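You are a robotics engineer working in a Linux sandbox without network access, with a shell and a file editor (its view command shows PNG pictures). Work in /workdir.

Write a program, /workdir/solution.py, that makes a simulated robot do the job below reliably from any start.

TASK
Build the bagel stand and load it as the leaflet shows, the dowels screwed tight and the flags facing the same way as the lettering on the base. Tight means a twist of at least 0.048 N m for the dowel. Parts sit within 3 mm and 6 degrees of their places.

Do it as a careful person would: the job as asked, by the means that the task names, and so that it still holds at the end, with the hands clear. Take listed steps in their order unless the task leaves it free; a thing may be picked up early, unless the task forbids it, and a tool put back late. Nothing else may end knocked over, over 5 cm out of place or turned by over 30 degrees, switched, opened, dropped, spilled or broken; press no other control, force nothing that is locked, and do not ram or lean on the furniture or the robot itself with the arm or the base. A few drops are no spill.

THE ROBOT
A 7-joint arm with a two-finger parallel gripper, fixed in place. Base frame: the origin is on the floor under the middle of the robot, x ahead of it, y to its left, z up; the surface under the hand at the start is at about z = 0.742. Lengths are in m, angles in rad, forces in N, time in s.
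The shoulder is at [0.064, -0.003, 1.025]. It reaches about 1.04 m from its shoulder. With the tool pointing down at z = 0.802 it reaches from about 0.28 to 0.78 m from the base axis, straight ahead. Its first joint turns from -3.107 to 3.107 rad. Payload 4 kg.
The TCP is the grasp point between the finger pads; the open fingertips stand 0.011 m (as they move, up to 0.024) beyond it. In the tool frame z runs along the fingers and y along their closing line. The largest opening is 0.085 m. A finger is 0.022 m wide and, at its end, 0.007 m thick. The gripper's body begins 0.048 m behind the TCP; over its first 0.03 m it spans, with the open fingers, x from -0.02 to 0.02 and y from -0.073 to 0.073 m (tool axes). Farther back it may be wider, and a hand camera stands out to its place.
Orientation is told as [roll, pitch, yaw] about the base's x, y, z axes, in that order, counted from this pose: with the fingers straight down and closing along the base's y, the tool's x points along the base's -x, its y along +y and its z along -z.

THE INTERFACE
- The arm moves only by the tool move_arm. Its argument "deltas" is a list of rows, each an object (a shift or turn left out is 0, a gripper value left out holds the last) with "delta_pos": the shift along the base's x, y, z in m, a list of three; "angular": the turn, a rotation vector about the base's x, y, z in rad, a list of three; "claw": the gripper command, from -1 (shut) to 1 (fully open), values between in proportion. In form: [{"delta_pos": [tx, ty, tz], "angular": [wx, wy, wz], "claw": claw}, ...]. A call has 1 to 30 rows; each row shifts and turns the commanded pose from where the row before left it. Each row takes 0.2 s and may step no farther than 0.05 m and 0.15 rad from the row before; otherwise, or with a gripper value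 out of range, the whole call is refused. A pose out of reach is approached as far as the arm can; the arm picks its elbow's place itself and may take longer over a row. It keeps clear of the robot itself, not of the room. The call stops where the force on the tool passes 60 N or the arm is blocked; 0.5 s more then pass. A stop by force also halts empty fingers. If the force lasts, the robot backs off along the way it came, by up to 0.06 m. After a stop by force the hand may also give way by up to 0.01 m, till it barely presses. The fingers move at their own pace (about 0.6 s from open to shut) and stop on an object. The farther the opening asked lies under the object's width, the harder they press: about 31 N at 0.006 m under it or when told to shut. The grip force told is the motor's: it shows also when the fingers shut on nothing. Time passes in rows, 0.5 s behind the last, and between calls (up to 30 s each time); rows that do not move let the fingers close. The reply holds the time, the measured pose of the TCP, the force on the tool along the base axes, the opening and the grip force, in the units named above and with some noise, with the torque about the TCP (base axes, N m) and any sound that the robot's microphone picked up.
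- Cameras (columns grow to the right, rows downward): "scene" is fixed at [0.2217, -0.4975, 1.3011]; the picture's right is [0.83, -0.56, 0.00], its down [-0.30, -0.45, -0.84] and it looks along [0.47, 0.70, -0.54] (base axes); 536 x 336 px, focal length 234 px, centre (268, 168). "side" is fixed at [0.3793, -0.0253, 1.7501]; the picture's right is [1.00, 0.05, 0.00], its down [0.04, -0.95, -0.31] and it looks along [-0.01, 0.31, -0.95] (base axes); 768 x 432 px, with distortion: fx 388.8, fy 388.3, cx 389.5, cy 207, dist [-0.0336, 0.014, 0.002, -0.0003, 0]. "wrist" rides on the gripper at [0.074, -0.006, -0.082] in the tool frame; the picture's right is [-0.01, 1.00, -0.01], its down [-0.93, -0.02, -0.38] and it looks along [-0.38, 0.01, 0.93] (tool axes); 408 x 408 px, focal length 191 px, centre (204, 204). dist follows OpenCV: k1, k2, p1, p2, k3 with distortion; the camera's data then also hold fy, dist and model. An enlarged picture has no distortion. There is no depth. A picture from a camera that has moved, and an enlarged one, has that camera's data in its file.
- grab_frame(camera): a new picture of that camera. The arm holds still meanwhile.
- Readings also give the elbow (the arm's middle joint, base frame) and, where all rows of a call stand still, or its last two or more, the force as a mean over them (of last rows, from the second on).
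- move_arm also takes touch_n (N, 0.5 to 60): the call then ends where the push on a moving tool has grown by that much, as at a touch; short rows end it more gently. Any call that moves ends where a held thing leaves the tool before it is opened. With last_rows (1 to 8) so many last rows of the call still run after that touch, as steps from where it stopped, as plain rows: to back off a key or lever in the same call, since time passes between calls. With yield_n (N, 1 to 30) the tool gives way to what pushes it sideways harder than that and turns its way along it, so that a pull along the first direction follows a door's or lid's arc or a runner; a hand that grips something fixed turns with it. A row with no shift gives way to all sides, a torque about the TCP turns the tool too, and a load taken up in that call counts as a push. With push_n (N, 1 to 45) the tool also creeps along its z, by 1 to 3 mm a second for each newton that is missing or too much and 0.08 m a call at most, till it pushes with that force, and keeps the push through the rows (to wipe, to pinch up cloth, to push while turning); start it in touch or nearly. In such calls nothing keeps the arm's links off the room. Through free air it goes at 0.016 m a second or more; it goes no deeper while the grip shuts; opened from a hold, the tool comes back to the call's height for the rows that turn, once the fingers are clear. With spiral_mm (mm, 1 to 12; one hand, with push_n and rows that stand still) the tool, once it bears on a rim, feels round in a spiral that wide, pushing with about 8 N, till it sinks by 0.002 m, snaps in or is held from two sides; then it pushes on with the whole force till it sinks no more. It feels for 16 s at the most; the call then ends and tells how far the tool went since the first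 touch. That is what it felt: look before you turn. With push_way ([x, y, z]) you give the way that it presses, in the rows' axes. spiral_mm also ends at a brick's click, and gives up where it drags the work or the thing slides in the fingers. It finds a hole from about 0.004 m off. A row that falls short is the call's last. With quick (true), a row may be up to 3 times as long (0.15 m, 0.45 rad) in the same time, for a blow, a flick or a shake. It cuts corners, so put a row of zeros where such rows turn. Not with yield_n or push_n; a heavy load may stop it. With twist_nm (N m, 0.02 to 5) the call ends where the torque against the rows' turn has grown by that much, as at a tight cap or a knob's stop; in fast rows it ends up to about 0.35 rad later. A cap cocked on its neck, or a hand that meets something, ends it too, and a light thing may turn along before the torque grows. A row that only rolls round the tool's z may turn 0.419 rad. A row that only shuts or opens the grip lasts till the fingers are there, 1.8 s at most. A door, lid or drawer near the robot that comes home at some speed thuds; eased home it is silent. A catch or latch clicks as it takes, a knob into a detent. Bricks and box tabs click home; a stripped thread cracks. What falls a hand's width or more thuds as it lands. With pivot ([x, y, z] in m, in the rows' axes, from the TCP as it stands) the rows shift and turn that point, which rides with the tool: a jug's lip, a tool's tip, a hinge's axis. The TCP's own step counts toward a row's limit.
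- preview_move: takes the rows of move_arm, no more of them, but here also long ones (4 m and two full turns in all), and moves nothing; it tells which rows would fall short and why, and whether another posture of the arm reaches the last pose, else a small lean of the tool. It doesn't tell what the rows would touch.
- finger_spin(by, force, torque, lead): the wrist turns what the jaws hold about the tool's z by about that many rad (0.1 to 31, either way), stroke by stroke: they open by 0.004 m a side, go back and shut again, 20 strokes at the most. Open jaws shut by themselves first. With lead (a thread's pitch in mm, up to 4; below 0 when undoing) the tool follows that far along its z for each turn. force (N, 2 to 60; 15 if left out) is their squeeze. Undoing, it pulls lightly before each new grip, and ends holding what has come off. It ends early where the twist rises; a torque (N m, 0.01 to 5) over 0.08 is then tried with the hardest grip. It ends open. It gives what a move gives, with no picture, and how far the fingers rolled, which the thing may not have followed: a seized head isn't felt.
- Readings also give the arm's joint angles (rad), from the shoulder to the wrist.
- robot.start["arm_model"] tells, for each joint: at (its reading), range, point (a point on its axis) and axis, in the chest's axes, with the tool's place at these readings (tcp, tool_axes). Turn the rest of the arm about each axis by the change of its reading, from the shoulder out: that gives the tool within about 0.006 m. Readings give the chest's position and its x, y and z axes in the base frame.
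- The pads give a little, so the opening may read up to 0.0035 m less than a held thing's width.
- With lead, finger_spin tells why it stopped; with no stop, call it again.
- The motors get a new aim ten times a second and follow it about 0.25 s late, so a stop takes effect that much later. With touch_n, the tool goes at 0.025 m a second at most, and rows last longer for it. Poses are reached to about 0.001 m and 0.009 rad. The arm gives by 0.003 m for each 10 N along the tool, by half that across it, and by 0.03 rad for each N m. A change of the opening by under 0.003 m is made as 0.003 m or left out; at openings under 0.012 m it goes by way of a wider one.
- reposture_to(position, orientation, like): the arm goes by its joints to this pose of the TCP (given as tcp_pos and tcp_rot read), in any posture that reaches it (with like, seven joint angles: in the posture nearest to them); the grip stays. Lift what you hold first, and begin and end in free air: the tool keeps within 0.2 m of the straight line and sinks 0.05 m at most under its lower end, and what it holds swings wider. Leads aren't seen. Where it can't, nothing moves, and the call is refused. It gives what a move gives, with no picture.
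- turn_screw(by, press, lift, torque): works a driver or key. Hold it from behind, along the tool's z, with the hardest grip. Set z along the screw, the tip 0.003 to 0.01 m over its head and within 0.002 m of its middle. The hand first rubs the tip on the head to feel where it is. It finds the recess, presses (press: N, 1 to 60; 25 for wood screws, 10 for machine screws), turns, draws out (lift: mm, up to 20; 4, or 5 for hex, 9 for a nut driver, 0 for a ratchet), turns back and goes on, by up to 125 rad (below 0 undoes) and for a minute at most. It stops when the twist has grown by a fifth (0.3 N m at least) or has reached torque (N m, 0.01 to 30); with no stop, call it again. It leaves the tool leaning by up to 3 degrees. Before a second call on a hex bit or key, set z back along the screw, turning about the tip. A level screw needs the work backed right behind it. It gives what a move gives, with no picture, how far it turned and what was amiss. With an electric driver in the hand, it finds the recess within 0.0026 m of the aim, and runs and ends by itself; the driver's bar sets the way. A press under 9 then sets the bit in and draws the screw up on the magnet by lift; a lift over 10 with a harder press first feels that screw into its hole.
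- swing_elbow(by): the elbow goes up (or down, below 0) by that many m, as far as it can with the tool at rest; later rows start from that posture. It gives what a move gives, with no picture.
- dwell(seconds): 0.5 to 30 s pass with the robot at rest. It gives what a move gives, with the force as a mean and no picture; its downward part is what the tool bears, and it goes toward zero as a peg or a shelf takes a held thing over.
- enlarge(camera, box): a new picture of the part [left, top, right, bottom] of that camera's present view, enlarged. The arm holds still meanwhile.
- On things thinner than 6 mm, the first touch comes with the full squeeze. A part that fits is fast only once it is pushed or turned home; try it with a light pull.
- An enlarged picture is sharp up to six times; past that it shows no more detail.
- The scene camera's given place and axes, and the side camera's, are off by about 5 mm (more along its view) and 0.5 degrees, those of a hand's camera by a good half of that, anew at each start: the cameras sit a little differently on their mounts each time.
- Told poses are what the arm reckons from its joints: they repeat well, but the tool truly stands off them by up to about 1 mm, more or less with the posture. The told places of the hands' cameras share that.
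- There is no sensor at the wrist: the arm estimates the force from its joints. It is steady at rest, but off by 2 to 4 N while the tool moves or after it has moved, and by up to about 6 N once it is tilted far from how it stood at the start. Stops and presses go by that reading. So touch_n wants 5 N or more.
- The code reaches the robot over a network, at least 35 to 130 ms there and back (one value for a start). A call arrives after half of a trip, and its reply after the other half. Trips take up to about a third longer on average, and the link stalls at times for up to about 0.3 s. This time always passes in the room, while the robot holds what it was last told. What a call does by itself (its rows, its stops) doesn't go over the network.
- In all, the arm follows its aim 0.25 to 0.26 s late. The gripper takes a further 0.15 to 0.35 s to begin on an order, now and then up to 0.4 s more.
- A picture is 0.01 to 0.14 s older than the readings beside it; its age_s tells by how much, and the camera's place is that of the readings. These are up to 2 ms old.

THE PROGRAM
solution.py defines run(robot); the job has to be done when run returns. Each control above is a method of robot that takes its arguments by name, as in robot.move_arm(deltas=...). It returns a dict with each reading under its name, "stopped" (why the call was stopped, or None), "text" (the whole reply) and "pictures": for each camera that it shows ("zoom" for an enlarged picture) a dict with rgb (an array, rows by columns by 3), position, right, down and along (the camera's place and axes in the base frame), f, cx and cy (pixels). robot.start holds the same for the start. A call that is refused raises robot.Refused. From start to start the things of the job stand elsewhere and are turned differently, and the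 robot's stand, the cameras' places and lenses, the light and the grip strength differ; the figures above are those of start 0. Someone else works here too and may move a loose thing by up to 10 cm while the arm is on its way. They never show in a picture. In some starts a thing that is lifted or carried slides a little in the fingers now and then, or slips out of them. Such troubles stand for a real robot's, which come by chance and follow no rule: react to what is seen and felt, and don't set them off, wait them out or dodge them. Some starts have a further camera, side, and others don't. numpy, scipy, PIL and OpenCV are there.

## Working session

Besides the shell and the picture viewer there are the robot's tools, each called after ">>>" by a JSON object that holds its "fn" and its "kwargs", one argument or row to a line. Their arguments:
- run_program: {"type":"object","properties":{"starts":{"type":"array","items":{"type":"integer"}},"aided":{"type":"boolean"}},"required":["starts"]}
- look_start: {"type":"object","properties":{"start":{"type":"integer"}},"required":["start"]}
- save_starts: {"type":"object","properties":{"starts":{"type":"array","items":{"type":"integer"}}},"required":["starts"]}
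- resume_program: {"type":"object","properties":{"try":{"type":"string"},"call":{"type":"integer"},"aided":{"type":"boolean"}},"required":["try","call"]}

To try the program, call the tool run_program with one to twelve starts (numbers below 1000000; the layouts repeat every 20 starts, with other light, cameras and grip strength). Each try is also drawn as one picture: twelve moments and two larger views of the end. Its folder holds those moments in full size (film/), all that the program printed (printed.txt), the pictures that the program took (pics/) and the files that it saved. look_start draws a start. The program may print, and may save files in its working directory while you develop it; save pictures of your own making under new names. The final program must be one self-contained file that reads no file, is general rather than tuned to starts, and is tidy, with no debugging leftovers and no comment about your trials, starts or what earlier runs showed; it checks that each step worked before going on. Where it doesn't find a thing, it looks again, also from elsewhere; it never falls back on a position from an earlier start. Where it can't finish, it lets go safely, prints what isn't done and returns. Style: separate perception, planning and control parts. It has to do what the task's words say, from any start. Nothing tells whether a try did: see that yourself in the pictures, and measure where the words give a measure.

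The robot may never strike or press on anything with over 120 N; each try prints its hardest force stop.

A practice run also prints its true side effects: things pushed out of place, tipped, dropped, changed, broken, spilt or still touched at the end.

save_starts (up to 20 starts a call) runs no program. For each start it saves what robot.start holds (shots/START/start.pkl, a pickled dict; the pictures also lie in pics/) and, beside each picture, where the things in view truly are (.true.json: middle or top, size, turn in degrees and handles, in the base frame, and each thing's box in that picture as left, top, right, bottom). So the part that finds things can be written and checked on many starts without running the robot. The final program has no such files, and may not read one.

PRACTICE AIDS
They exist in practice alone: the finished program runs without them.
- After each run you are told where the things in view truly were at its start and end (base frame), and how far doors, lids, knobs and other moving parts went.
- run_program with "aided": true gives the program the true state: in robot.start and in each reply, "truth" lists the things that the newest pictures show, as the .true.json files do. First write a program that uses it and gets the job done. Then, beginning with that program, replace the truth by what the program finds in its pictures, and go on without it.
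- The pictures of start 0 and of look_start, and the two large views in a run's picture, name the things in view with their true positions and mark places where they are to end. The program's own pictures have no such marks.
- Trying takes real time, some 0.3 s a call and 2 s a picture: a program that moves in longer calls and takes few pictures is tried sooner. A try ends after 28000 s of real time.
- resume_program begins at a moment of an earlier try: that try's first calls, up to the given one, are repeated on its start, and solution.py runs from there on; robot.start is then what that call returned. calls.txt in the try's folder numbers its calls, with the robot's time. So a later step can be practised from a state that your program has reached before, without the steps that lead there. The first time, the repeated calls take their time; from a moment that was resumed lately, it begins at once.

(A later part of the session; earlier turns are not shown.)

```bash
cd /workdir && sed -n 1,380p src/3_*.py
```

```text
# ======================================================================== planning

TABLE_GUESS = 0.742
BAGEL_COUNTS = dict(golden=3, brown=2, lime=3)
PLACE_TOLERANCE, TURN_TOLERANCE = 0.003, np.radians(6)
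LEAST_GAP, EASY_GAP, TRAVEL_GAP, TRAVEL_HEIGHT = 0.0012, 0.015, 0.025, 0.14
FINGERTIP_GAP, APPROACH = 0.0022, 0.05
MOST_WRIST_USE = np.array([0.8, 0.93, 0.78])
DETOUR_COST = 0.25
# The hand's roll and lean.
DRAGGING_STANCES = *((0.4 * k, 0) for k in range(-6, 7)), (0, 0.4), (0, 0.8)
# Tilts from which a part that is let go on the table comes upright or, at worst, stands on edge.
SETTLING_TILTS = dict(dowel=(), collar=(0, 0.3, 0.6, 0.9), flag=(0, 0.1, 0.2, 0.3, 0.4),
                      bagel=(0, 0.3, 0.6, 0.9, 1.2, 1.35, 1.45, 1.6))


@dataclass(frozen=True)
class Step:
    """A part to go on a post, with the nominal height of its origin over the base's top."""
    kind: str
    colour: str
    post: int
    height: float

    def __str__(self):
        return f"{self.colour} {self.kind} on the {('left', 'middle', 'right')[self.post]}"


def alike(part, others):
    """Those of the things or steps that are of the same kind and colour as this one."""
    return [other for other in others if (other.kind, other.colour) == (part.kind, part.colour)]


def job_stages(leaflet):
    """The leaflet's numbered stages in their order, each as steps whose order is free."""
    def stage(kind, colours, height, layer=0):
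        return [Step(kind, colour, post, height) for post, colour in enumerate(colours)
                if layer < BAGEL_COUNTS.get(colour, 1)]

    layers = [stage("bagel", leaflet.bagels, COLLAR_HEIGHT + (layer + 0.5) * BAGEL_HEIGHT, layer)
              for layer in range(max(BAGEL_COUNTS.values()))]
    return [stage("dowel", ["beech"] * 3, POST_HEIGHT),
            stage("collar", ["white"] * 3, COLLAR_HEIGHT / 2), *layers,
            stage("flag", leaflet.flags, POST_HEIGHT - SOCKET_DEPTH + SOCKET_HEIGHT)]


class Scene:
    """What is known to be on the table."""

    def __init__(self):
        self.table, self.scale, self.shapes, self.base = TABLE_GUESS, 1.0, kit_shapes(1.0), None
        self.board, self.cups, self.loose, self.work_area = [], [], [], []
        self.stages, self.done = [], []
        self.post_shifts, self.last_handled = np.zeros((3, 3)), None

    def set_base(self, pose, scale):
        self.table, self.scale = pose[2, 3] - BASE_HEIGHT * scale, scale
        self.shapes, self.post_shifts = kit_shapes(scale), np.zeros((3, 3))
        self.base = Thing("base", "wood", self.shapes["base"], pose)
        self.work_area += list(self.base.points[:, :2])

    def seat(self, step):
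        """The part of a step, where it belongs."""
        place = self.scale * np.array([(step.post - 1) * PITCH, 0, step.height])
        pose = shifted(self.base.pose @ pose_of(place), self.post_shifts[step.post])
        return Thing(step.kind, step.colour, self.shapes[step.kind], pose,
                     hidden_under=self.base.position[2] + 0.001)

    def post(self, number):
        return self.seat(Step("dowel", "beech", number, POST_HEIGHT))

    def entry(self, step):
        """Where a step's part first meets the stand: a dowel at a hole, others at a post's top."""
        if step.kind == "dowel":
            return hole_places(self.base.pose, self.scale)[step.post]
        return self.post(step.post).position

    def misfit(self, step, part):
        """How far a part is beside or over its seat, or turned against it, in tolerances."""
        error = inverse(turned_like(self.seat(step), part).pose) @ part.pose
        shift = np.maximum(error[:3, 3], [-1, -1, 0])
        return max(norm(shift) / PLACE_TOLERANCE, norm(turn_vector(error[:3, :3])) / TURN_TOLERANCE)

    @property
    def strays(self):
        return [part for part in self.loose if part.stray]

    @property
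    def fitted(self):
        return [self.seat(step) for step in self.done]

    @property
    def posts(self):
        return [thing for thing in self.fitted if thing.kind == "dowel"]

    @property
    def exposed_steps(self):
        """The steps done whose parts can shift and lie open from above: flags and top bagels."""
        return [step for step in self.done if step.kind in ("bagel", "flag")
                and all(other.height <= step.height for other in alike(step, self.done))]

    @property
    def open_stages(self):
        """What is left of the stages, in their order."""
        stages = [[step for step in stage if step not in self.done] for stage in self.stages]
        return [stage for stage in stages if stage]

    def solids(self, but=None):
        things = [self.base] + self.fitted + self.loose if self.base else []
        return [block(4, 4, 0, self.table)] + self.board + self.cups + [
            solid for thing in things if thing is not but for solid in thing.solids]

    @contextmanager
    def assuming(self, thing):
        """Have the hand keep clear of one more thing for a while."""
        self.loose.append(thing)
        try:
            yield
        finally:
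            self.loose.remove(thing)

    def forget(self, part):
        self.loose = [other for other in self.loose if not overlap(other, part)]

    def missing(self, part):
        """How many parts like this one are not yet on the stand."""
        count = dict(dowel=3, collar=3).get(part.kind, BAGEL_COUNTS.get(part.colour, 1))
        return count - len(alike(part, self.done))

    @property
    def unaccounted(self):
        """One part of each sort of which some are neither on the stand nor known to lie about."""
        return [part for part in kit_parts(self.shapes)
                if len(alike(part, self.loose)) < self.missing(part)]

    def note(self, found):
        """Take in newly seen loose parts; they replace what was thought to be there."""
        fixed = self.board + [solid for thing in [self.base] + self.fitted for solid in thing.solids]
        found = best_distinct([thing for thing in found
                               if all(solid.distance(thing.middle) > 0 for solid in fixed)])
        kept = [old for old in self.loose if not any(overlap(old, new) for new in found)]
        self.loose = []
        for thing in sorted(found + kept, key=lambda thing: -thing.match):
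            if thing.match > SURE_MATCH or len(alike(thing, self.loose)) < self.missing(thing):
                self.loose.append(thing)
        self.work_area += [thing.position[:2] for thing in found if thing.match > SURE_MATCH]
        for dowel in (thing for thing in self.loose if thing.hidden_under and thing in found):
            foot = pose_of(np.append(apply(dowel.pose, dowel.shape.bottom * UP)[:2], self.table))
            cup = Shape([], [cylinder(CUP_RADIUS, 0, CUP_HEIGHT), cylinder(RACK_RADIUS, 0, 0.008)])
            self.cups = cup.solids_at(foot) + [
                old for old in self.cups if level_distance(old.pose, foot) > 0.02]


# ---- Ways to hold a part.

@dataclass(eq=False)
class Grip:
    """The tool's pose in a held part's frame, the part's width there, the opening to come with.

    The hand may come askew, where the closing fingers turn the part into line.
    """
    hand: np.ndarray
    width: float
    opening: float
    penalty: float
    skew: float = 0.0

    @property
    def lean(self):
        return np.arctan2(self.hand[2, 0], -self.hand[2, 2])

    def hand_at(self, part):
        return part.spun(self.skew).pose @ self.hand


def backed_off(hand, share=1.0):
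    """The hand on its way down to a pose, which is as steep as the pads can slide past a part."""
    return shifted(hand, share * APPROACH * unit(UP - hand[2, 1] * hand[:3, 1]))


def pinch(axes, height, width, depth, across=0.0):
    """The tool's pose that has a point on the part's axis at a depth behind the fingertips."""
    return pose_of(height * UP - axes @ [across, 0, finger_reach(width) - depth], axes)


def low_pinch(heading, lean, width, room):
    """The tool's pose that has the origin between the pads, which reach only so far under it."""
    sine, cosine = np.sin(abs(lean)), np.cos(lean)
    across = (room / (sine + cosine) - PAD_HALF_WIDTH) * min(1, abs(lean) / 0.5)
    depth = (room - (across + PAD_HALF_WIDTH) * sine) / cosine
    return pinch(hand_axes(heading, lean), 0, width, depth, np.sign(lean) * across)


def fallen_pinch(tilt, height, lean, width, room):
    """A low pinch at a height on the axis of a part that lies tilted back toward the hand."""
    return pose_of(height * UP, turn([-tilt, 0, 0])) @ low_pinch(np.pi / 2, lean, width, room)


def wide_and_narrow(hand, width, penalty):
    return Grip(hand, width, width + 0.014, penalty), Grip(hand, width, width + 0.008, penalty + 0.7)


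def ring_grips(shape):
    """By the rim, clear of what it lies on. A leaning hand can follow it down the post."""
    width, room = 2 * shape.solids[0].half[0], shape.height / 2 - FINGERTIP_GAP
    for lean, penalty in ((0.65, 0), (0.8, 1.0), (0.3, 0.1), (0.0, 0.1)):
        yield from wide_and_narrow(low_pinch(0, lean, width, room), width, penalty)


def dowel_grips(shape):
    """Near the top. With little lean the camera sees the foot."""
    width = 2 * shape.solids[0].half[0]
    for lean, penalty in ((0.25, 0), (0.0, 0.3), (0.42, 0.8), (0.6, 2.0), (0.8, 5.0)):
        yield Grip(pinch(hand_axes(0, lean), -0.016, width, 0.016), width, 0.032, penalty)


def lying_dowel_grips(shape):
    """Near the top, with so much lean that the hand can stand it up."""
    width = 2 * shape.solids[0].half[0]
    for depth, lean in itertools.product((0.018, 0.045), (0.95, 0.75)):
        hand = fallen_pinch(np.pi / 2, -depth, lean, width, width / 2 - 0.0015)
        yield from wide_and_narrow(hand, width, 30 * depth - lean)


def flag_grips(shape):
    """By the plate's faces, or else by its ends."""
    length, thickness, height = 2 * shape.solids[1].half
    for lean, penalty in ((0.0, 0), (0.3, 0.1), (0.55, 0.4), (0.8, 1.0)):
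        depth = 0.013 - 0.004 * lean
        by_faces = pinch(hand_axes(0, lean), 0.6 * height, thickness, depth)
        yield Grip(by_faces, thickness, 0.014, penalty + 0.7)
        for skew in (0, -0.3, 0.3, -0.6, 0.6):
            yield Grip(by_faces, thickness, 0.03, penalty + 2.5 * abs(skew), skew)
        for slant in (0, -0.25, 0.25):
            by_ends = pinch(hand_axes(np.pi / 2 + slant, lean), 0.45 * height, length, depth)
            yield Grip(by_ends, length, length + 0.018, penalty + 1.2 + 10 * abs(slant))
            yield Grip(by_ends, length, length + 0.008, penalty + 1.9 + 10 * abs(slant))


def grips_for(part):
    """The grips with which a part can be fitted."""
    if part.kind == "dowel" and tilt_of(part.pose) > 0.8:
        return lying_dowel_grips(part.shape)
    return dict(dowel=dowel_grips, flag=flag_grips).get(part.kind, ring_grips)(part.shape)


def fallen_grips(part):
    """Across a part that is on its side or upside down, only to set it down in a better way."""
    width, tilt = 2 * part.shape.solids[0].half[0], FALLEN_TILT[part.kind]
    if part.kind == "dowel":
        holds = [(tilt, -depth, width, width / 2 - 0.0015) for depth in np.linspace(0.015, 0.115, 5)]
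    elif part.kind == "flag":
        holds = [(tilt, -0.016, width, 0.0085), (tilt, 0.004, 2 * part.shape.solids[1].half[0], 0.008)]
    else:
        holds = [(np.pi / 2, 0, width, 0.015), (np.pi / 2, 0, width, 0.006),
                 (tilt, 0, width, part.shape.height / 2 - FINGERTIP_GAP)]
    for (tilt, height, width, room), way, lean in itertools.product(
            holds, (1, -1), (-0.75, -0.4, 0, 0.4, 0.75, 0.95)):
        hand = fallen_pinch(way * tilt, height, lean, width, room)
        yield from wide_and_narrow(hand, width, 0.01 / room)


def look_alikes(part):
    """The part in the poses that its symmetry doesn't tell apart."""
    return [part.spun(2 * angle) for angle in half_turn(2 if part.kind == "flag" else 24)]


def turned_like(seat, part):
    """The seat, spun as far as its symmetry allows toward the way that the part is turned."""
    spin = bearing(part.pose[:3, 0] @ seat.pose[:3, :3])
    return seat.spun(spin - wrap(spin, np.pi) if seat.kind == "flag" else spin)


def stand_off(seated, hand, entry):
    """The part's pose over and short of the point that it enters by, so that both are in view."""
    back, over = dict(dowel=(0.022, 0.015), flag=(0.036, 0.045)).get(seated.kind, (0.046, 0.015))
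    if seated.kind == "dowel" and hand[2, 0] > 0.5:  # the camera looks down past its top
        back += 0.014
    heading = unit(np.cross(UP, hand[:3, 1]))
    return pose_of(entry - back * heading + (over - seated.shape.bottom) * UP, seated.pose[:3, :3])


@dataclass
class Delivery:
    """A held part in its seat, the hand's pose before it goes in, and from how high it's let go."""
    seated: Thing
    waiting: np.ndarray
    drop: float


# ---- The arm and its paths.

class Reach:
    """The arm's kinematics: what it can reach with its elbow up, and in which posture."""

    def __init__(self, start):
        model = start["arm_model"]
        chest = pose_of(start["chest position"], np.array(start["chest axes"]).T)
        self.readings, self.ranges = np.array(model["at"]), np.array(model["range"])
        self.joints = joints = apply(chest, model["point"])
        self.joint_axes = np.array(model["axis"]) @ chest[:3, :3].T
        self.tool = chest @ pose_of(model["tcp"], np.array(model["tool_axes"]).T)
        self.shoulder = np.append(joints[0, :2], joints[1, 2])
        self.upper_arm, self.forearm = norm(joints[3] - joints[1]), norm(joints[5] - joints[3])
        self.hand_length = norm(self.tool[:3, 3] - joints[5])
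        self.failed = []  # poses that the arm was sent to and didn't get to

    def azimuth(self, point):
        return bearing(point - self.shoulder)

    def spot(self, azimuth, radius, z):
        return np.append((self.shoulder + radius * toward(azimuth))[:2], z)

    def tool_pose(self, posture):
        pose = np.eye(4)
        for point, axis, angle in zip(self.joints, self.joint_axes, posture - self.readings):
            axes = turn(angle * axis)
            pose = pose @ pose_of(point - axes @ point, axes)
        return pose @ self.tool

    def wrist_and_elbow(self, pose):
        wrist = pose[:3, 3] - self.hand_length * pose[:3, 2]
        line = wrist - self.shoulder
        span = min(norm(line), self.upper_arm + self.forearm)
        along = (span ** 2 + self.upper_arm ** 2 - self.forearm ** 2) / (2 * span)
        rise = np.sqrt(max(self.upper_arm ** 2 - along ** 2, 0))
        slope = np.arctan2(line[2], norm(line[:2]))
        upward = np.cos(slope) * UP - np.sin(slope) * toward(bearing(line))
        return wrist, self.shoulder + along * unit(line) + rise * upward

    def postures(self, pose):
        """Joint angles for a pose, with the wrist bent the one way and the other."""
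        wrist, elbow = self.wrist_and_elbow(pose)
        first = self.azimuth(wrist)
        upper, fore = [np.pi / 2 - np.arctan2(link[2], link @ toward(first))
                       for link in (elbow - self.shoulder, wrist - elbow)]
        hand = (turn(first * UP) @ turn([0, fore, 0])).T @ pose[:3, :3]
        return [np.array([first, upper, 0, fore - upper, -bearing(way * hand[:, 2]),
                          way * np.arccos(np.clip(hand[2, 2], -1, 1)), bearing(way * hand[2])])
                for way in (1, -1)]

    def posture(self, pose, like=np.zeros(7)):
        return min(self.postures(pose), key=lambda option: norm((option - like)[[4, 6]]))

    def wrist_use(self, posture):
        return np.max(np.abs(posture / self.ranges[:, 1])[4:] / MOST_WRIST_USE)

    def usable_postures(self, pose):
        usable = [posture for posture in self.postures(pose) if self.wrist_use(posture) <= 1]
        return usable or [self.posture(pose)]

    def detour(self, posture, pose):
        """How far the joints have to turn from a posture to a pose."""
        return min(np.abs(other - posture).max() for other in self.usable_postures(pose))

    def strain(self, pose):
        """0 for an easy pose, about 1 near a joint's end, infinite for one out of reach."""
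        wrist = pose[:3, 3] - self.hand_length * pose[:3, 2] - self.shoulder
        stretch = norm(wrist) / (self.upper_arm + self.forearm)
        if not 0.39 < stretch < 0.988 or wrist @ toward(self.azimuth(pose[:3, 3])) < 0.17:
            return np.inf
        use = self.wrist_use(self.posture(pose))
        if use > 1:
            return np.inf
        failures = sum(norm((pose - other)[:3] * [1, 1, 1, 10]) < 0.6 for other in self.failed)
        return (use ** 4 + max(0, stretch - 0.95) / 0.05 + max(0, 0.46 - stretch) / 0.1
                + 4 * failures)


@dataclass
class Route:
    """A way through free air: straight up, by the joints through some postures, straight down."""
    lifted: np.ndarray
    postures: list
    over: np.ndarray

    @property
    def length(self):
```

```bash
cd /workdir && sed -n 381,704p src/3_*.py
```

```text
        """The joints' turn, with a radian more for each leg."""
        return np.sum(np.abs(np.diff(self.postures, axis=0)).max(axis=1) + 1)


def line_between(start, goal, step, turn_step):
    """Poses from just after the start to the goal, at most those steps apart."""
    shift, twist = (goal - start)[:3, 3], turn_vector(goal[:3, :3] @ start[:3, :3].T)
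    count = int(np.ceil(max(norm(shift) / step, norm(twist) / turn_step, 1)))
    return [pose_of(start[:3, 3] + t * shift, turn(t * twist) @ start[:3, :3])
            for t in np.arange(1, count + 1) / count]


def postures_between(start, goal, step):
    """Postures from just after the start to the goal. The last joint takes longer steps."""
    count = int(np.ceil(max(*np.abs(goal - start) / step / [1, 1, 1, 1, 1, 1, 4], 1)))
    return np.linspace(start, goal, count + 1)[1:]


def lattice(box, spacing=0.008):
    """Points all over the surface of a sheared box that is given by its eight corners."""
    cube = box.reshape(2, 2, 2, 3)
    counts = [int(norm(np.diff(cube, axis=k), axis=-1).max() / spacing) + 2 for k in range(3)]
    shares = corners(*[np.linspace(0, 1, count) for count in counts])
    shares = shares[np.any(shares % 1 == 0, axis=1)]
    weights = [np.column_stack([1 - share, share]) for share in shares.T]
    return np.einsum("na,nb,nc,abcd->nd", *weights, cube)


def room_round(points, solids):
    return np.min([solid.distance(points) for solid in solids], axis=0)


def distance_outside(area, points):
    """How far points lie outside the convex hull of an area's points, as seen from above."""
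    borders = ConvexHull(area).equations
    return (points[:, :2] @ borders[:, :2].T + borders[:, 2]).max(axis=1)


class Planner:
    """Weighs poses and paths of the hand against the arm's reach and the things around."""

    def __init__(self, scene, reach, mount):
        self.scene, self.reach, self.mount = scene, reach, mount
        camera = apply(mount, corners((-0.016, 0.016), (-0.016, 0.016), (-0.034, 0.002)))
        boxes = [PALM, camera, corners((-0.055, -0.032), (-0.018, 0.018), (-0.12, -0.079)),
                 corners((0.035, 0.07), (-0.006, 0.006), (-0.13, -0.108)),
                 corners((0.035, 0.08), (-0.047, 0.047), (-0.17, -0.14))]
        shell = np.vstack([*map(lattice, boxes), lathe((0.028, -0.1), (0.0375, -0.103))])
        wrist = np.outer(np.linspace(-0.135, -reach.hand_length, 10), UP)
        self._body = np.vstack([np.column_stack([shell, np.full(len(shell), 0.004)]),
                                np.column_stack([wrist, np.linspace(0.044, 0.062, 10)])])
        self._hands = {}

    def _hand(self, opening):
        """The hand as balls: rows of x, y, z and radius."""
        key = round(opening, 3)
        if key not in self._hands:
            fingers = np.vstack([lattice(piece) for piece in finger_pieces(key)])
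            margin = np.interp(finger_reach(key) - fingers[:, 2], [0.02, 0.05], [0, 0.003])
            self._hands[key] = np.vstack([np.column_stack([fingers, margin]), self._body])
        return self._hands[key]

    def gaps(self, pose, opening, solids, load=None):
        """The distance from the arm, the hand and its load to each solid, up to 0.05 m."""
        balls = self._hand(opening)
        wrist, elbow = self.reach.wrist_and_elbow(pose)
        carried = np.empty((0, 3)) if load is None else load.points[::3]
        points = np.vstack([apply(pose, balls[:, :3]), np.linspace(wrist, elbow, 8),
                            apply(pose, carried)])
        radii = np.concatenate([balls[:, 3], np.full(8, 0.06), np.zeros(len(carried))])
        gaps = np.full(len(solids), 0.05)
        for k, solid in enumerate(solids):
            near = norm(points - solid.pose[:3, 3], axis=1) - radii < norm(solid.half) + 0.05
            if near.any():
                gaps[k] = min(0.05, np.min(solid.distance(points[near]) - radii[near]))
        return gaps

    def tightness(self, pose, opening, solids, approach=(0,)):
        """Grows as the hand comes near things or strays from the work area; infinite at a touch."""
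        gaps = np.min([self.gaps(backed_off(pose, share), opening, solids) for share in approach],
                      axis=0)
        if gaps.min() < LEAST_GAP:
            return np.inf
        points = apply(pose, self._hand(opening)[::4, :3])
        outside = distance_outside(self.scene.work_area + [self.reach.shoulder[:2]], points)
        strayed = np.max(outside - 0.04 - 0.3 * (points[:, 2] - self.scene.table), initial=0)
        return 0.25 * np.sum(np.maximum(EASY_GAP / gaps - 1, 0)) + (strayed / 0.03) ** 2

    @staticmethod
    def cheapest(options, further_cost, enough=0.0):
        """The least total cost and its choice, from (cost, choice) pairs and a dearer second cost.

        The search ends where no other choice can be better by more than enough.
        """
        best = np.inf, None
        for cost, choice in sorted(options, key=lambda option: option[0]):
            if cost + enough >= best[0]:
                break
            best = min(best, (cost + further_cost(choice), choice), key=lambda option: option[0])
        return best

    def rank(self, part):
        """Strays come first, then sure and near parts; that frees the way to far ones."""
        distance = norm(part.position - self.reach.shoulder)
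        return not part.stray, -min(part.match, SURE_MATCH), distance

    def delivery(self, step, grip, posture=None):
        """The cost and the best way of bringing a part that is held like this to its seat."""
        seat, solids, options = self.scene.seat(step), self.scene.solids(), []
        entry = self.scene.entry(step)
        for seated in look_alikes(seat):
            hand = seated.pose @ grip.hand
            waiting = stand_off(seated, hand, entry) @ grip.hand
            cost = max(self.reach.strain(hand), self.reach.strain(waiting))
            if posture is not None:
                cost += DETOUR_COST * self.reach.detour(posture, waiting)
            options += [(cost + drop / 0.02, Delivery(seated, waiting, drop))
                        for drop in (np.arange(0, 0.1, 0.006) if seat.shape.bore else [0])]

        def tightness(option):
            hand = shifted(option.seated.pose, option.drop * UP) @ grip.hand
            return self.tightness(hand, grip.width + 0.01, solids)

        return self.cheapest(options, tightness)

    def best_grip(self, part, grips, onward_cost, leeway=0.0):
        """The part, turned to suit the best of the grips, and that grip; None if none will do."""
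        table, *others = self.scene.solids(but=part)
        solids, options = [table] + [solid.shrunk(leeway) for solid in others], []
        for turned, grip in itertools.product(look_alikes(part), grips):
            hand = grip.hand_at(turned)
            if hand[2, 2] < -0.5 and abs(hand[2, 1]) < 0.6:
                strain = max(self.reach.strain(hand), self.reach.strain(backed_off(hand)))
                options.append((grip.penalty + strain + 3 * abs(hand[2, 1]), (turned, grip)))

        def further_cost(option):
            turned, grip = option
            cost = self.tightness(grip.hand_at(turned), grip.opening, solids, (0, 0.5, 1))
            return cost + onward_cost(turned, grip) if cost < np.inf else cost

        return self.cheapest(options, further_cost)[1]

    def grasp(self, part, step):
        """The best way to take a part so that it can be fitted in a step."""
        delivery_with = cache(lambda grip: self.delivery(step, grip))

        def onward_cost(turned, grip):
            cost, delivery = delivery_with(grip)
            if delivery:
                posture = self.reach.posture(grip.hand_at(turned))
                cost += DETOUR_COST * self.reach.detour(posture, delivery.waiting)
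            return cost

        return self.best_grip(part, grips_for(part), onward_cost)

    def regrasp(self, part, leeway=0.0):
        """The best way to take a part so that it can be set down where it is easier to get at."""
        cost_with = cache(lambda grip: self.resting_place(part, grip)[0])
        grips = [*grips_for(part), *(fallen_grips(part) if tilt_of(part.pose) > 0.3 else ())]
        return self.best_grip(part, grips, lambda _, grip: cost_with(grip), leeway)

    def clearing(self, part):
        """A regrasp of the part, or of a neighbour that hems it in, or one with no room to spare."""
        neighbours = [other for other in self.scene.loose if other is not part
                      and not other.hidden_under
                      and room_round(np.vstack([part.points, part.spine]), other.solids).min() < 0.02]
        plans = (self.regrasp(thing) for thing in [part, *neighbours])
        return next(filter(None, plans), None) or self.regrasp(part, leeway=0.003)

    def free_spots(self, solids, count=10):
        """Points of the table, within the work area and easy reach, that are far from things."""
        ahead = self.reach.azimuth(self.scene.base.position)
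        spots = np.array([self.reach.spot(ahead + offset, radius, self.scene.table)
                          for offset in np.linspace(-0.9, 0.9, 37)
                          for radius in np.arange(0.4, 0.7, 0.02)])
        room = np.minimum(room_round(spots, solids),
                          0.03 - distance_outside(self.scene.work_area, spots))
        for _ in range(count):
            best = spots[np.argmax(room)]
            room[norm(spots - best, axis=1) < 0.06] = -1
            yield best

    def resting_place(self, part, grip):
        """The cost and the best way of setting down a part that is held like this.

        It is left so that it settles upright, or else lying where a leaning hand can right it.
        """
        table, *others = self.scene.solids(but=part)
        fallen, opening, options = FALLEN_TILT[part.kind], grip.width + 0.014, []
        spots = list(self.free_spots(others))

        def laid(spot, heading, lean):
            return part.resting(spot, hand_axes(heading, lean) @ grip.hand[:3, :3].T)

        for tilt, way in itertools.product([*SETTLING_TILTS[part.kind], fallen], (1, -1)):
            lean = wrap(grip.lean + way * tilt)
            trial = laid(spots[0], 0, lean).pose @ grip.hand
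            if abs(lean) > 1 or self.gaps(trial, grip.width, [table])[0] < 0.0005:
                continue
            for spot, roll in itertools.product(spots, np.linspace(-2.8, 2.8, 15)):
                heading = self.reach.azimuth(spot) + roll
                placed = laid(spot, heading, lean)
                hands = [placed.pose @ grip.hand]
                if tilt == fallen:
                    hands.append(pose_of(placed.position, hand_axes(heading + np.pi * (way < 0), 0.9)))
                strain = sum(max(map(self.reach.strain, (hand, backed_off(hand)))) for hand in hands)
                options.append((6 * tilt + strain, (placed, hands)))

        def tightness(option):
            placed, hands = option
            room = room_round(np.vstack([placed.points, placed.spine]), others).min()
            return np.inf if room < 0.005 else 0.02 / room + sum(
                self.tightness(hand, opening, others, (0, 1)) for hand in hands)

        cost, best = self.cheapest(options, tightness, enough=0.5)
        return cost, best and best[0]

    def drag(self, part):
        """The shut hand's pose on top of a part, and a shift that draws it nearer or into the open.

        A dowel is drawn lengthwise, as it would roll from under the fingers.
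        """
        solids, options = self.scene.solids(but=part), []
        body, radius = np.vstack([part.points, part.spine]), part.shape.solids[0].half[0]
        spots = part.spine[dict(dowel=[3, 7, 11], flag=[1, 3, 5]).get(part.kind, [6])]
        spots[:, 2] = np.minimum(spots[:, 2] + radius, body[:, 2].max())
        ways = bearing(part.pose[:3, 2]) + 2 * half_turn(2 if part.kind == "dowel" else 16)

        def openness(spine):
            return np.mean(np.minimum(room_round(spine, solids[1:]), radius + 0.04)
                           - 0.5 * np.maximum(norm((spine - self.reach.shoulder)[:, :2], axis=1), 0.68))

        for way, length in itertools.product(ways, (0.03, 0.06, 0.1)):
            shift = length * toward(way)
            rooms = room_round(np.linspace(body, body + shift, 10), solids[1:]).min(axis=1)
            gain = openness(part.spine + shift) - openness(part.spine)
            if rooms.min() < min(rooms[0], 0) - 0.003 or gain < 0.002:
                continue
            for spot, (roll, lean) in itertools.product(spots, DRAGGING_STANCES):
                axes = hand_axes(self.reach.azimuth(spot) + roll, lean)
                hand = shifted(pinch(axes, 0, 0, 0, -PAD_HALF_WIDTH * np.sign(lean)), spot)
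                strain = max(self.reach.strain(hand), self.reach.strain(shifted(hand, shift)))
                options.append((strain + 4 * lean + 10 * length - 200 * gain, (hand, shift)))

        def tightness(option):
            hand, shift = option
            return max(self.tightness(shifted(hand, share * shift), 0, solids, (0, 1))
                       for share in (0, 0.5, 1))

        return self.cheapest(options, tightness, enough=1)[1]

    def raised(self, pose, z):
        """The pose lifted to a height, and drawn in or out as far as the arm needs for that."""
        lifted = shifted(pose, max(z - pose[2, 3], 0) * UP)
        outward = toward(self.reach.azimuth(pose[:3, 3]))
        shifts = sorted(np.arange(-0.25, 0.1, 0.01), key=abs)
        options = (shifted(lifted, shift * outward) for shift in shifts)
        return next((option for option in options if self.reach.strain(option) < np.inf), lifted)

    def routes(self, start, posture, goal, z):
        """Ways to the goal at a height: directly, and with the hand hanging upright halfway."""
        reach = self.reach
        lifted, over = self.raised(start, z), self.raised(goal, z)
        first = posture if is_near(start, lifted, 0.003, 1) else reach.posture(lifted, posture)
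        middle = (lifted + over)[:3, 3] / 2
        for final in reach.usable_postures(goal):
            last = reach.posture(over, final)
            halfway = pose_of(middle, hand_axes(reach.azimuth(middle) + (first + last)[6] / 2))
            yield Route(lifted, [first, last], over)
            yield Route(lifted, [first, reach.posture(self.raised(halfway, z)), last], over)

    def route(self, start, posture, goal, opening, load=None):
        """The lowest way to the goal that keeps clear of things, and neither dips nor strays."""
        solids = self.scene.solids()
        ends = [self.gaps(pose, opening, solids, load) for pose in (start, goal)]
        wanted = np.minimum(np.minimum(*ends) - 0.002, TRAVEL_GAP)
        lowest = self.scene.table + np.clip(min(start[2, 3], goal[2, 3]) - self.scene.table,
                                            TRAVEL_HEIGHT, 0.22)

        def shortfall(route):
            swung = [self.reach.tool_pose(posture) for leg in itertools.pairwise(route.postures)
                     for posture in postures_between(*leg, 0.06)]
            places = np.array([route.lifted, *swung])[:, :3, 3]
            radii = norm((places - self.reach.shoulder)[:, :2], axis=1)
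            astray = max(0, radii.max() - radii[[0, -1]].max() - 0.03,
                         lowest - 0.02 - places[:, 2].min(),
                         places[:, 2].max() - places[[0, -1], 2].max() - 0.06)
            poses = (line_between(start, route.lifted, 0.02, 1) + swung
                     + line_between(route.over, goal, 0.02, 1))
            gaps = np.min([self.gaps(pose, opening, solids, load) for pose in poses], axis=0)
            return 20 * astray + 200 * np.max(wanted - gaps, initial=0)

        return self.cheapest([(rise + 0.04 * route.length, route)
                              for rise in np.arange(0, 0.25, 0.03)
                              for route in self.routes(start, posture, goal, lowest + rise)],
                             shortfall)[1]

    def camera_at(self, eye, heading, pitch):
        """The tool's pose that has the camera at eye, looking down and by pitch toward heading."""
        axes = hand_axes(heading, pitch + np.arcsin(-self.mount[0, 2]))
        return pose_of(eye - axes @ self.mount[:3, 3], axes)

    def viewpoint(self, target, slant, start, opening, distance=0.3, side_cost=lambda side: 0):
        """An easy pose, near the start, from which the camera sees some points past the fingers.

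        It looks at about that slant from upright; side_cost weighs the bearings to look from.
        """
        solids, middle, options = self.scene.solids(), target.mean(axis=0), []
        for side, tilt in itertools.product(2 * half_turn(16), (slant, 0.6 * slant)):
            eye = middle + distance * (np.sin(tilt) * toward(side) + np.cos(tilt) * UP)
            sight = np.linspace(target, eye, 30)
            hidden = sum(np.mean((solid.distance(sight) < 0).any(axis=0))
                         for solid in solids if solid.distance(middle) > 0.003)
            cost = side_cost(side) + 4 * hidden + 3 * (slant - tilt)
            for roll, pitch in itertools.product(np.linspace(-1.8, 1.8, 7), (-0.4, -0.1, 0.2, 0.5)):
                pose = self.camera_at(eye, self.reach.azimuth(eye) + roll, pitch)
                x, y, z = (middle - eye) @ pose[:3, :3] @ self.mount[:3, :3]
                if abs(x) < 0.5 * z and -0.6 * z < y < 0.05 * z:
                    change = pose - start
                    way = 2 * norm(change[:3, 3]) + 0.3 * norm(change[:3, :3])
                    options.append((cost + way + self.reach.strain(pose), pose))
        return self.cheapest(options, lambda pose: np.sum(
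            0.05 / np.maximum(self.gaps(pose, opening, solids), 1e-9) - 1)
            + self.tightness(pose, opening, solids))[1]
```

```bash
cd /workdir && sed -n 1,380p src/4_*.py
```

```text
# ========================================================================= control

DOWN_AXES = np.diag([-1.0, 1.0, -1.0])
ATTEMPTS = 6
TIGHTENING_TORQUE = 0.07
SOFT_GRIP, LEAST_FIRM_GRIP = 0.8, 3.0
# Misfits, in tolerances: those that get a part straightened at each look, and the most that
# measuring errors can explain.
NOTABLE_MISFITS, MOST_MISFIT = (0.65, 0.75, 0.9), 1.5
SURVEY_SHIFTS = 0, 0.15, -0.15
# Bearings from that of the base, and distances from the shoulder.
SEARCH_SPOTS = (0, 0.5), (0, 0.72), (0.45, 0.6), (-0.45, 0.6), (0.8, 0.6), (-0.8, 0.6)
# The hand's roll, lean and height over the base.
CALIBRATION_STATIONS = (2, 0, 0.18), (0, 0.5, 0.2), (-2, 0, 0.18), (-1, 0.3, 0.22), (1, 0.3, 0.22)


class Setback(Exception):
    """A step went wrong in a way that another attempt may mend."""


class Arm:
    """Moves the arm and the gripper, and keeps their latest readings."""

    def __init__(self, robot, reach):
        self.robot, self.reach, self.state = robot, reach, robot.start

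    @property
    def pose(self):
        axes = Rotation.from_euler("xyz", self.state["tcp_rot"]).as_matrix() @ DOWN_AXES
        return pose_of(self.state["tcp_pos"], axes)

    @property
    def opening(self):
        return self.state["opening"]

    @property
    def squeeze(self):
        return self.state["finger_force"]

    @property
    def posture(self):
        return np.array(self.state["joint angles"])

    def mean_squeeze(self, level):
        """The grip force, averaged till it is clear on which side of a level it lies."""
        readings = [self.squeeze]
        while len(readings) < 6 and abs(np.mean(readings) - level) * len(readings) < 0.65:
            self.state = self.robot.dwell(seconds=0.5)
            readings.append(self.squeeze)
        return np.mean(readings)

    def is_at(self, goal, distance, angle):
        return is_near(self.pose, goal, distance, angle)

    def follow(self, way, **options):
        """Go through closely spaced poses. Tells whether nothing stopped the arm."""
        rows = [dict(delta_pos=(b - a)[:3, 3].tolist(),
                     angular=turn_vector(b[:3, :3] @ a[:3, :3].T).tolist())
                for a, b in itertools.pairwise([self.pose, *way, way[-1]])]
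        for first in range(0, len(rows), 30):
            self.state = self.robot.move_arm(deltas=rows[first:first + 30], **options)
            if self.state["stopped"]:
                return False
        return True

    def slide(self, goal, step=0.02, **options):
        return self.follow(line_between(self.pose, goal, step, 0.1), **options)

    def take_posture(self, posture):
        """Go there by the joints or, where that is refused, along the same way in rows."""
        pose = self.reach.tool_pose(posture)
        angles = Rotation.from_matrix(pose[:3, :3] @ DOWN_AXES).as_euler("xyz")
        try:
            self.state = self.robot.reposture_to(
                position=pose[:3, 3].tolist(), orientation=angles.tolist(), like=posture.tolist())
        except self.robot.Refused:
            way = map(self.reach.tool_pose, postures_between(self.posture, posture, 0.06))
            return self.follow([step for leg in itertools.pairwise([self.pose, *way])
                                for step in line_between(*leg, 0.03, 0.1)])
        return not self.state["stopped"]

    def swing(self, postures):
        return all(self.take_posture(posture)
                   for leg in itertools.pairwise([self.posture, *postures])
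                   for posture in postures_between(*leg, 1.2))

    def travel(self, route, goal):
        return ((self.is_at(route.lifted, 0.003, 1) or self.slide(route.lifted, 0.03))
                and self.swing(route.postures[1:])
                and (self.is_at(goal, 0.003, 0.02) or self.slide(goal, 0.03)))

    def rise(self, height, step=0.02):
        return self.slide(shifted(self.pose, height * UP), step)

    def settle(self, goal):
        """Take out what is left of the error after a move through free air."""
        for _ in range(2):
            if not self.is_at(goal, 0.0005, 0.005):
                self.slide(goal)

    def set_opening(self, width):
        claw = float(np.clip(2 * width / MAX_OPENING - 1, -1, 1))
        self.state = self.robot.move_arm(deltas=[dict(claw=claw)] * 2)
        if self.state["stopped"]:
            self.state = self.robot.move_arm(deltas=[dict(claw=claw)] * 2)

    def screw_in(self):
        """Spin what stands between the fingers. Tells whether it took the tightening torque."""
        self.state = self.robot.finger_spin(by=28, force=15, torque=TIGHTENING_TORQUE,
                                            lead=THREAD_LEAD_MM)
        return "torque asked" in (self.state["stopped"] or "")


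class Camera:
    """Takes enlarged pictures with the hand's camera and returns them as views."""

    def __init__(self, robot, arm):
        self.robot, self.arm = robot, arm
        picture = robot.grab_frame(camera="wrist")["pictures"]["wrist"]
        self.mount = inverse(arm.pose) @ told_pose(picture)
        self.f, self.size = picture["f"], min(picture["rgb"].shape[:2])
        self.centre = np.array([picture["cx"], picture["cy"]])
        self.mount_error, self.cast = np.eye(4), None

    def _enlarge(self, left, top, side):
        box = [int(left), int(top), int(left) + int(side), int(top) + int(side)]
        picture = self.robot.enlarge(camera="wrist", box=box)["pictures"]["zoom"]
        hand = [apply(self.arm.pose, piece) for piece in finger_pieces(self.arm.opening) + [PALM]]
        cast = paper_colour(picture["rgb"]) if self.cast is None else self.cast
        return View(picture, self.mount_error, cast, hand)

    def wide(self):
        """Two views that cover what the camera sees beyond the fingers."""
        side = int(0.68 * self.size)
        return [self._enlarge(left, 0, side) for left in (0, self.size - side)]

    def close_up(self, points, margin):
        """A view that just holds these points and a margin round them."""
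        local = apply(inverse(self.arm.pose @ self.mount @ self.mount_error), points).reshape(-1, 3)
        depth = np.maximum(local[:, 2:], 0.02)
        low, high = [np.clip(self.centre + self.f * pick((local[:, :2] + side) / depth, axis=0),
                             0, self.size) for pick, side in ((np.min, -margin), (np.max, margin))]
        side = np.clip(np.max(high - low), self.size / 6, 0.9 * self.size)
        return self._enlarge(*np.clip((low + high - side) / 2, 0, self.size - side), side)


class Pilot:
    """Takes the hand and its camera from place to place, clear of what is on the table."""

    def __init__(self, robot):
        self.scene, self.reach = Scene(), Reach(robot.start)
        self.arm = Arm(robot, self.reach)
        self.camera = Camera(robot, self.arm)
        self.planner = Planner(self.scene, self.reach, self.camera.mount)

    def go(self, goal, load=None):
        """Travel through free air; a load is given in the tool frame."""
        arm = self.arm
        if not arm.travel(self.planner.route(arm.pose, arm.posture, goal, arm.opening, load), goal):
            raise Setback(f"the arm stopped on its way ({arm.state['stopped']})")
        if not arm.is_at(goal, 0.004, 0.03):
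            self.reach.failed.append(goal)
            raise Setback("a pose is out of reach")

    def look_at(self, points, margin, slant, **options):
        """Go where the camera sees these points well, and take a view of them."""
        pose = self.planner.viewpoint(points[::len(points) // 24 + 1], slant, self.arm.pose,
                                      self.arm.opening, **options)
        if pose is None:
            raise Setback("there is no place to look from")
        self.go(pose)
        return self.camera.close_up(points, margin)

    def look_around(self, points, margin, slant, count=2, **options):
        """Views of these points from directions well apart."""
        views = []

        def side_cost(side):
            used = np.array([bearing(view.eye - points.mean(axis=0)) for view in views])
            return 3 * np.sum(np.abs(np.abs(wrap(side - used)) - (1.7 if count == 2 else 2.0)))

        for _ in range(count):
            views.append(self.look_at(points, margin, slant, side_cost=side_cost, **options))
        return views

    def hover(self, azimuth, far=False):
        """Go high over the near or the far part of the table."""
        radius, height, pitch = (0.68, 0.42, 0.1) if far else (0.55, 0.46, -0.25)
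        eye = self.reach.spot(azimuth, radius, self.scene.table + height)
        self.go(self.planner.camera_at(eye, azimuth, pitch))


class Scout:
    """Looks for things, and keeps the scene up to date with what it sees."""

    def __init__(self, pilot):
        self.pilot, self.scene, self.reach = pilot, pilot.scene, pilot.reach
        self.camera, self.planner = pilot.camera, pilot.planner
        self.ahead = self.reach.azimuth(pilot.arm.pose[:3, 3])

    def sight_holes(self, base_pose, scale, doubt):
        sightings = []
        for number, hole in enumerate(hole_places(base_pose, scale)):
            view = self.camera.close_up(hole, doubt + 0.008)
            pixel = find_insert(view, hole, doubt)
            if pixel is not None:
                sightings.append((view, number, pixel))
        return sightings

    def search_base(self):
        """A rough pose of the bare base and sightings of its three holes."""
        for offset in (0, -0.6, 0.6, -0.3, 0.3, -1.0, 1.0):
            self.pilot.hover(self.ahead + offset)
            views = self.camera.wide()
            for guess in base_candidates(views, views[0].eye, TABLE_GUESS, base_shape(), 0.55):
                sightings = self.sight_holes(guess.pose, 1.0, 0.028)
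                if len(sightings) == 3:
                    return guess.pose, sightings
        raise Setback("the base is nowhere to be seen")

    def measure_base(self):
        """Locate the base and calibrate the camera, by the holes as seen from several sides."""
        guess, sightings = self.search_base()
        pose, scale, _, _ = calibrate(sightings, guess)
        azimuth = self.reach.azimuth(pose[:3, 3])
        for count, (roll, lean, height) in enumerate(CALIBRATION_STATIONS, 1):
            over = pose[:3, 3] + height * UP - 0.08 * lean * toward(azimuth + roll)
            self.pilot.go(pose_of(over, hand_axes(azimuth + roll, lean)))
            sightings += self.sight_holes(pose, scale, 0.018)
            pose, scale, mount_error, miss = calibrate(sightings, guess)
            if miss > 0.0015:
                raise Setback("the views of the base's holes disagree")
            self.camera.mount_error = mount_error
            if count >= 3 and len(sightings) >= 14 - count:
                self.scene.set_base(pose, scale)
                self.ahead = azimuth
                return
        raise Setback("the base's holes are seen too seldom")

    def track_base(self, views):
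        """Make sure that the stand is where it was, or else locate it anew."""
        scene, known = self.scene, self.scene.base
        seen = refine(known, [view.without(scene.fitted) for view in views], BASE_SLACK)
        if seen.match > FAIR_MATCH and np.abs(seen.points - known.points).max() < 0.004:
            return
        guesses = base_candidates(views, known.position, scene.table, known.shape, 0.25)
        seen = max([seen] + [refine(guess, views, BASE_SLACK) for guess in guesses],
                   key=lambda base: base.match - level_distance(base.pose, known.pose))
        seen = fit(seen, self.pilot.look_around(seen.points, 0.02, 0.3), BASE_SLACK / 2)
        if seen.match < 0.35:
            raise Setback("the stand is nowhere to be seen")
        reversed_ends = seen.pose[:3, 0] @ known.pose[:3, 0] < 0
        scene.set_base(seen.spun(np.pi * reversed_ends).pose, scene.scale)

    def find_parts(self, views, middle, radius, doubted):
        """Bring the scene's loose parts round a point into line with these views.

        Doubted parts are kept only if they are seen again. Parts in new places are strays.
        """
        scene, before = self.scene, self.scene.loose
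        views = [view.without(scene.fitted + scene.strays) for view in views]
        scene.loose = [old for old in before
                       if old.stray or not (old in doubted or is_gone(old, views))]
        chart = TableMap(views, middle, radius)
        found = [thing for part in kit_parts(scene.shapes)
                 if scene.missing(part) and (part.kind != "dowel" or len(views) > 1)
                 for thing in find_standing(chart, part, scene.table)
                 if distance_outside(scene.base.points[:, :2], thing.middle[None]) > 0]
        for part in found:
            if scene.stages and not part.hidden_under:
                part.stray = not any(overlap(part, old) for old in before)
        scene.note(found)

    def survey(self, shift=0.0):
        """Look over the whole table and note the loose parts anew. Returns the views."""
        views = []
        for offset, far in ((-0.55, False), (-0.3, True), (0.3, True), (0.55, False), (0, False)):
            self.pilot.hover(self.ahead + shift + offset, far)
            views += self.camera.wide()
        if self.camera.cast is None:
            self.camera.cast = np.median([view.cast for view in views], axis=0)
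            for view in views:
                view.cast = self.camera.cast
        self.track_base(views)
        self.find_parts(views, self.scene.base.position, 0.6, self.scene.loose)
        return views

    def read_leaflet(self):
        for shift in SURVEY_SHIFTS:
            readings = [leaflet for view in self.survey(shift)
                        for leaflet in read_leaflets(view, self.scene.table)]
            if readings:
                leaflet = max(readings, key=lambda leaflet: leaflet.match)
                self.scene.board, self.scene.stages = leaflet.board, job_stages(leaflet)
                return
        raise Setback("the leaflet is nowhere to be seen")

    def find_front(self):
        """Turn the base's frame so that the lettered side is its front."""
        base, scores = self.scene.base, {}
        for side in (1, -1):
            face, outward = side_face(base, side), bearing(side * base.pose[:3, 1])
            view = self.pilot.look_at(face[::23, ::20].reshape(-1, 3), 0.012, 0.55, distance=0.36,
                                      side_cost=lambda side: 4 * abs(wrap(side - outward)))
            scores[side] = lettering_score(view, face)
        if scores[1] > scores[-1]:
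            self.scene.base = base.spun(np.pi)

    def find_stray(self, views, part, spot, reach):
        scene = self.scene
        return find_tumbled(views, part, scene.base, scene.fitted + scene.loose, spot, reach)

    def examine(self, guess):
        """Look at a stray from three sides, and note how it lies if it is there."""
        scene = self.scene
        scene.forget(guess)
        with scene.assuming(guess):
            views = self.pilot.look_around(guess.points, 0.04, 0.55, 3)
        seen = self.find_stray(views, guess, guess.middle, 0.025 + np.ptp(guess.points, axis=0).max() / 2)
        seen = levelled(right_way_round(seen, views), (scene.table, scene.base.position[2]))
        scene.note([replace(seen, stray=True)])

    def search(self, spot):
        """Look round a spot for the parts that aren't accounted for, however they lie."""
        scene, spot = self.scene, np.append(spot[:2], self.scene.table)
        views = self.pilot.look_around(spot[None], 0.2, 0.45, 3, distance=0.42)
        for part in scene.unaccounted:
            guesses = sorted((self.find_stray(views, part, spot + shift, 0.1)
                              for shift in corners((-0.1, 0.1), (-0.1, 0.1), (0,))),
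                             key=lambda guess: -guess.match)
            for guess in spread_out(guesses, 2, 0.03):
                if guess.match > 0.4 and alike(part, scene.unaccounted):
                    self.examine(guess)

    def round_up(self):
        """Look closely at strays and doubtful parts, and search for those not accounted for."""
        scene = self.scene
        for part in [part for part in scene.loose if part.stray or part.match < SURE_MATCH]:
            with suppress(Setback):
                self.revisit(part)
        spots = [] if scene.last_handled is None else [scene.last_handled]
        spots += [self.reach.spot(self.ahead + turned, radius, 0) for turned, radius in SEARCH_SPOTS]
        for spot in spots:
            if scene.unaccounted:
                with suppress(Setback):
                    self.search(spot)

    def revisit(self, known):
        """Look closely at where a part was last seen."""
        if known.stray:
            self.examine(known)
            return
        if known.kind == "dowel":
            views = self.pilot.look_around(known.points, 0.05, 0.6)
        else:
            views = [self.pilot.look_at(known.points, 0.1, 0.25, distance=0.33)]
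        self.find_parts(views, known.middle, 0.16, [old for old in self.scene.loose if overlap(old, known)])

    def parts_for(self, steps):
        """Pairs of one of these steps and a part for it, each freshly looked at in its turn."""
        scene = self.scene
        needed = {part: step for step in reversed(steps) for part in alike(step, scene.loose)}
        for known, step in sorted(needed.items(), key=lambda pair: self.planner.rank(pair[0])):
            self.revisit(known)
            for part in alike(step, scene.loose):
                if norm(part.middle - known.middle) < (0.06 if part.stray else 0.02):
                    scene.work_area.append(part.position[:2])
                    yield step, part

    def inspect(self, step):
        """The step's part as two views show it on the stand, or None if it isn't there.

        Its post is located anew in the same views, so that the camera's errors cancel.
        """
        seat, post = self.scene.seat(step), self.scene.post(step.post)
        with self.scene.assuming(seat):
            views = self.pilot.look_around(seat.points, 0.025, 0.6)
        seen = fit(seat, [view.without([post] if seat.shape.bore else []) for view in views],
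```

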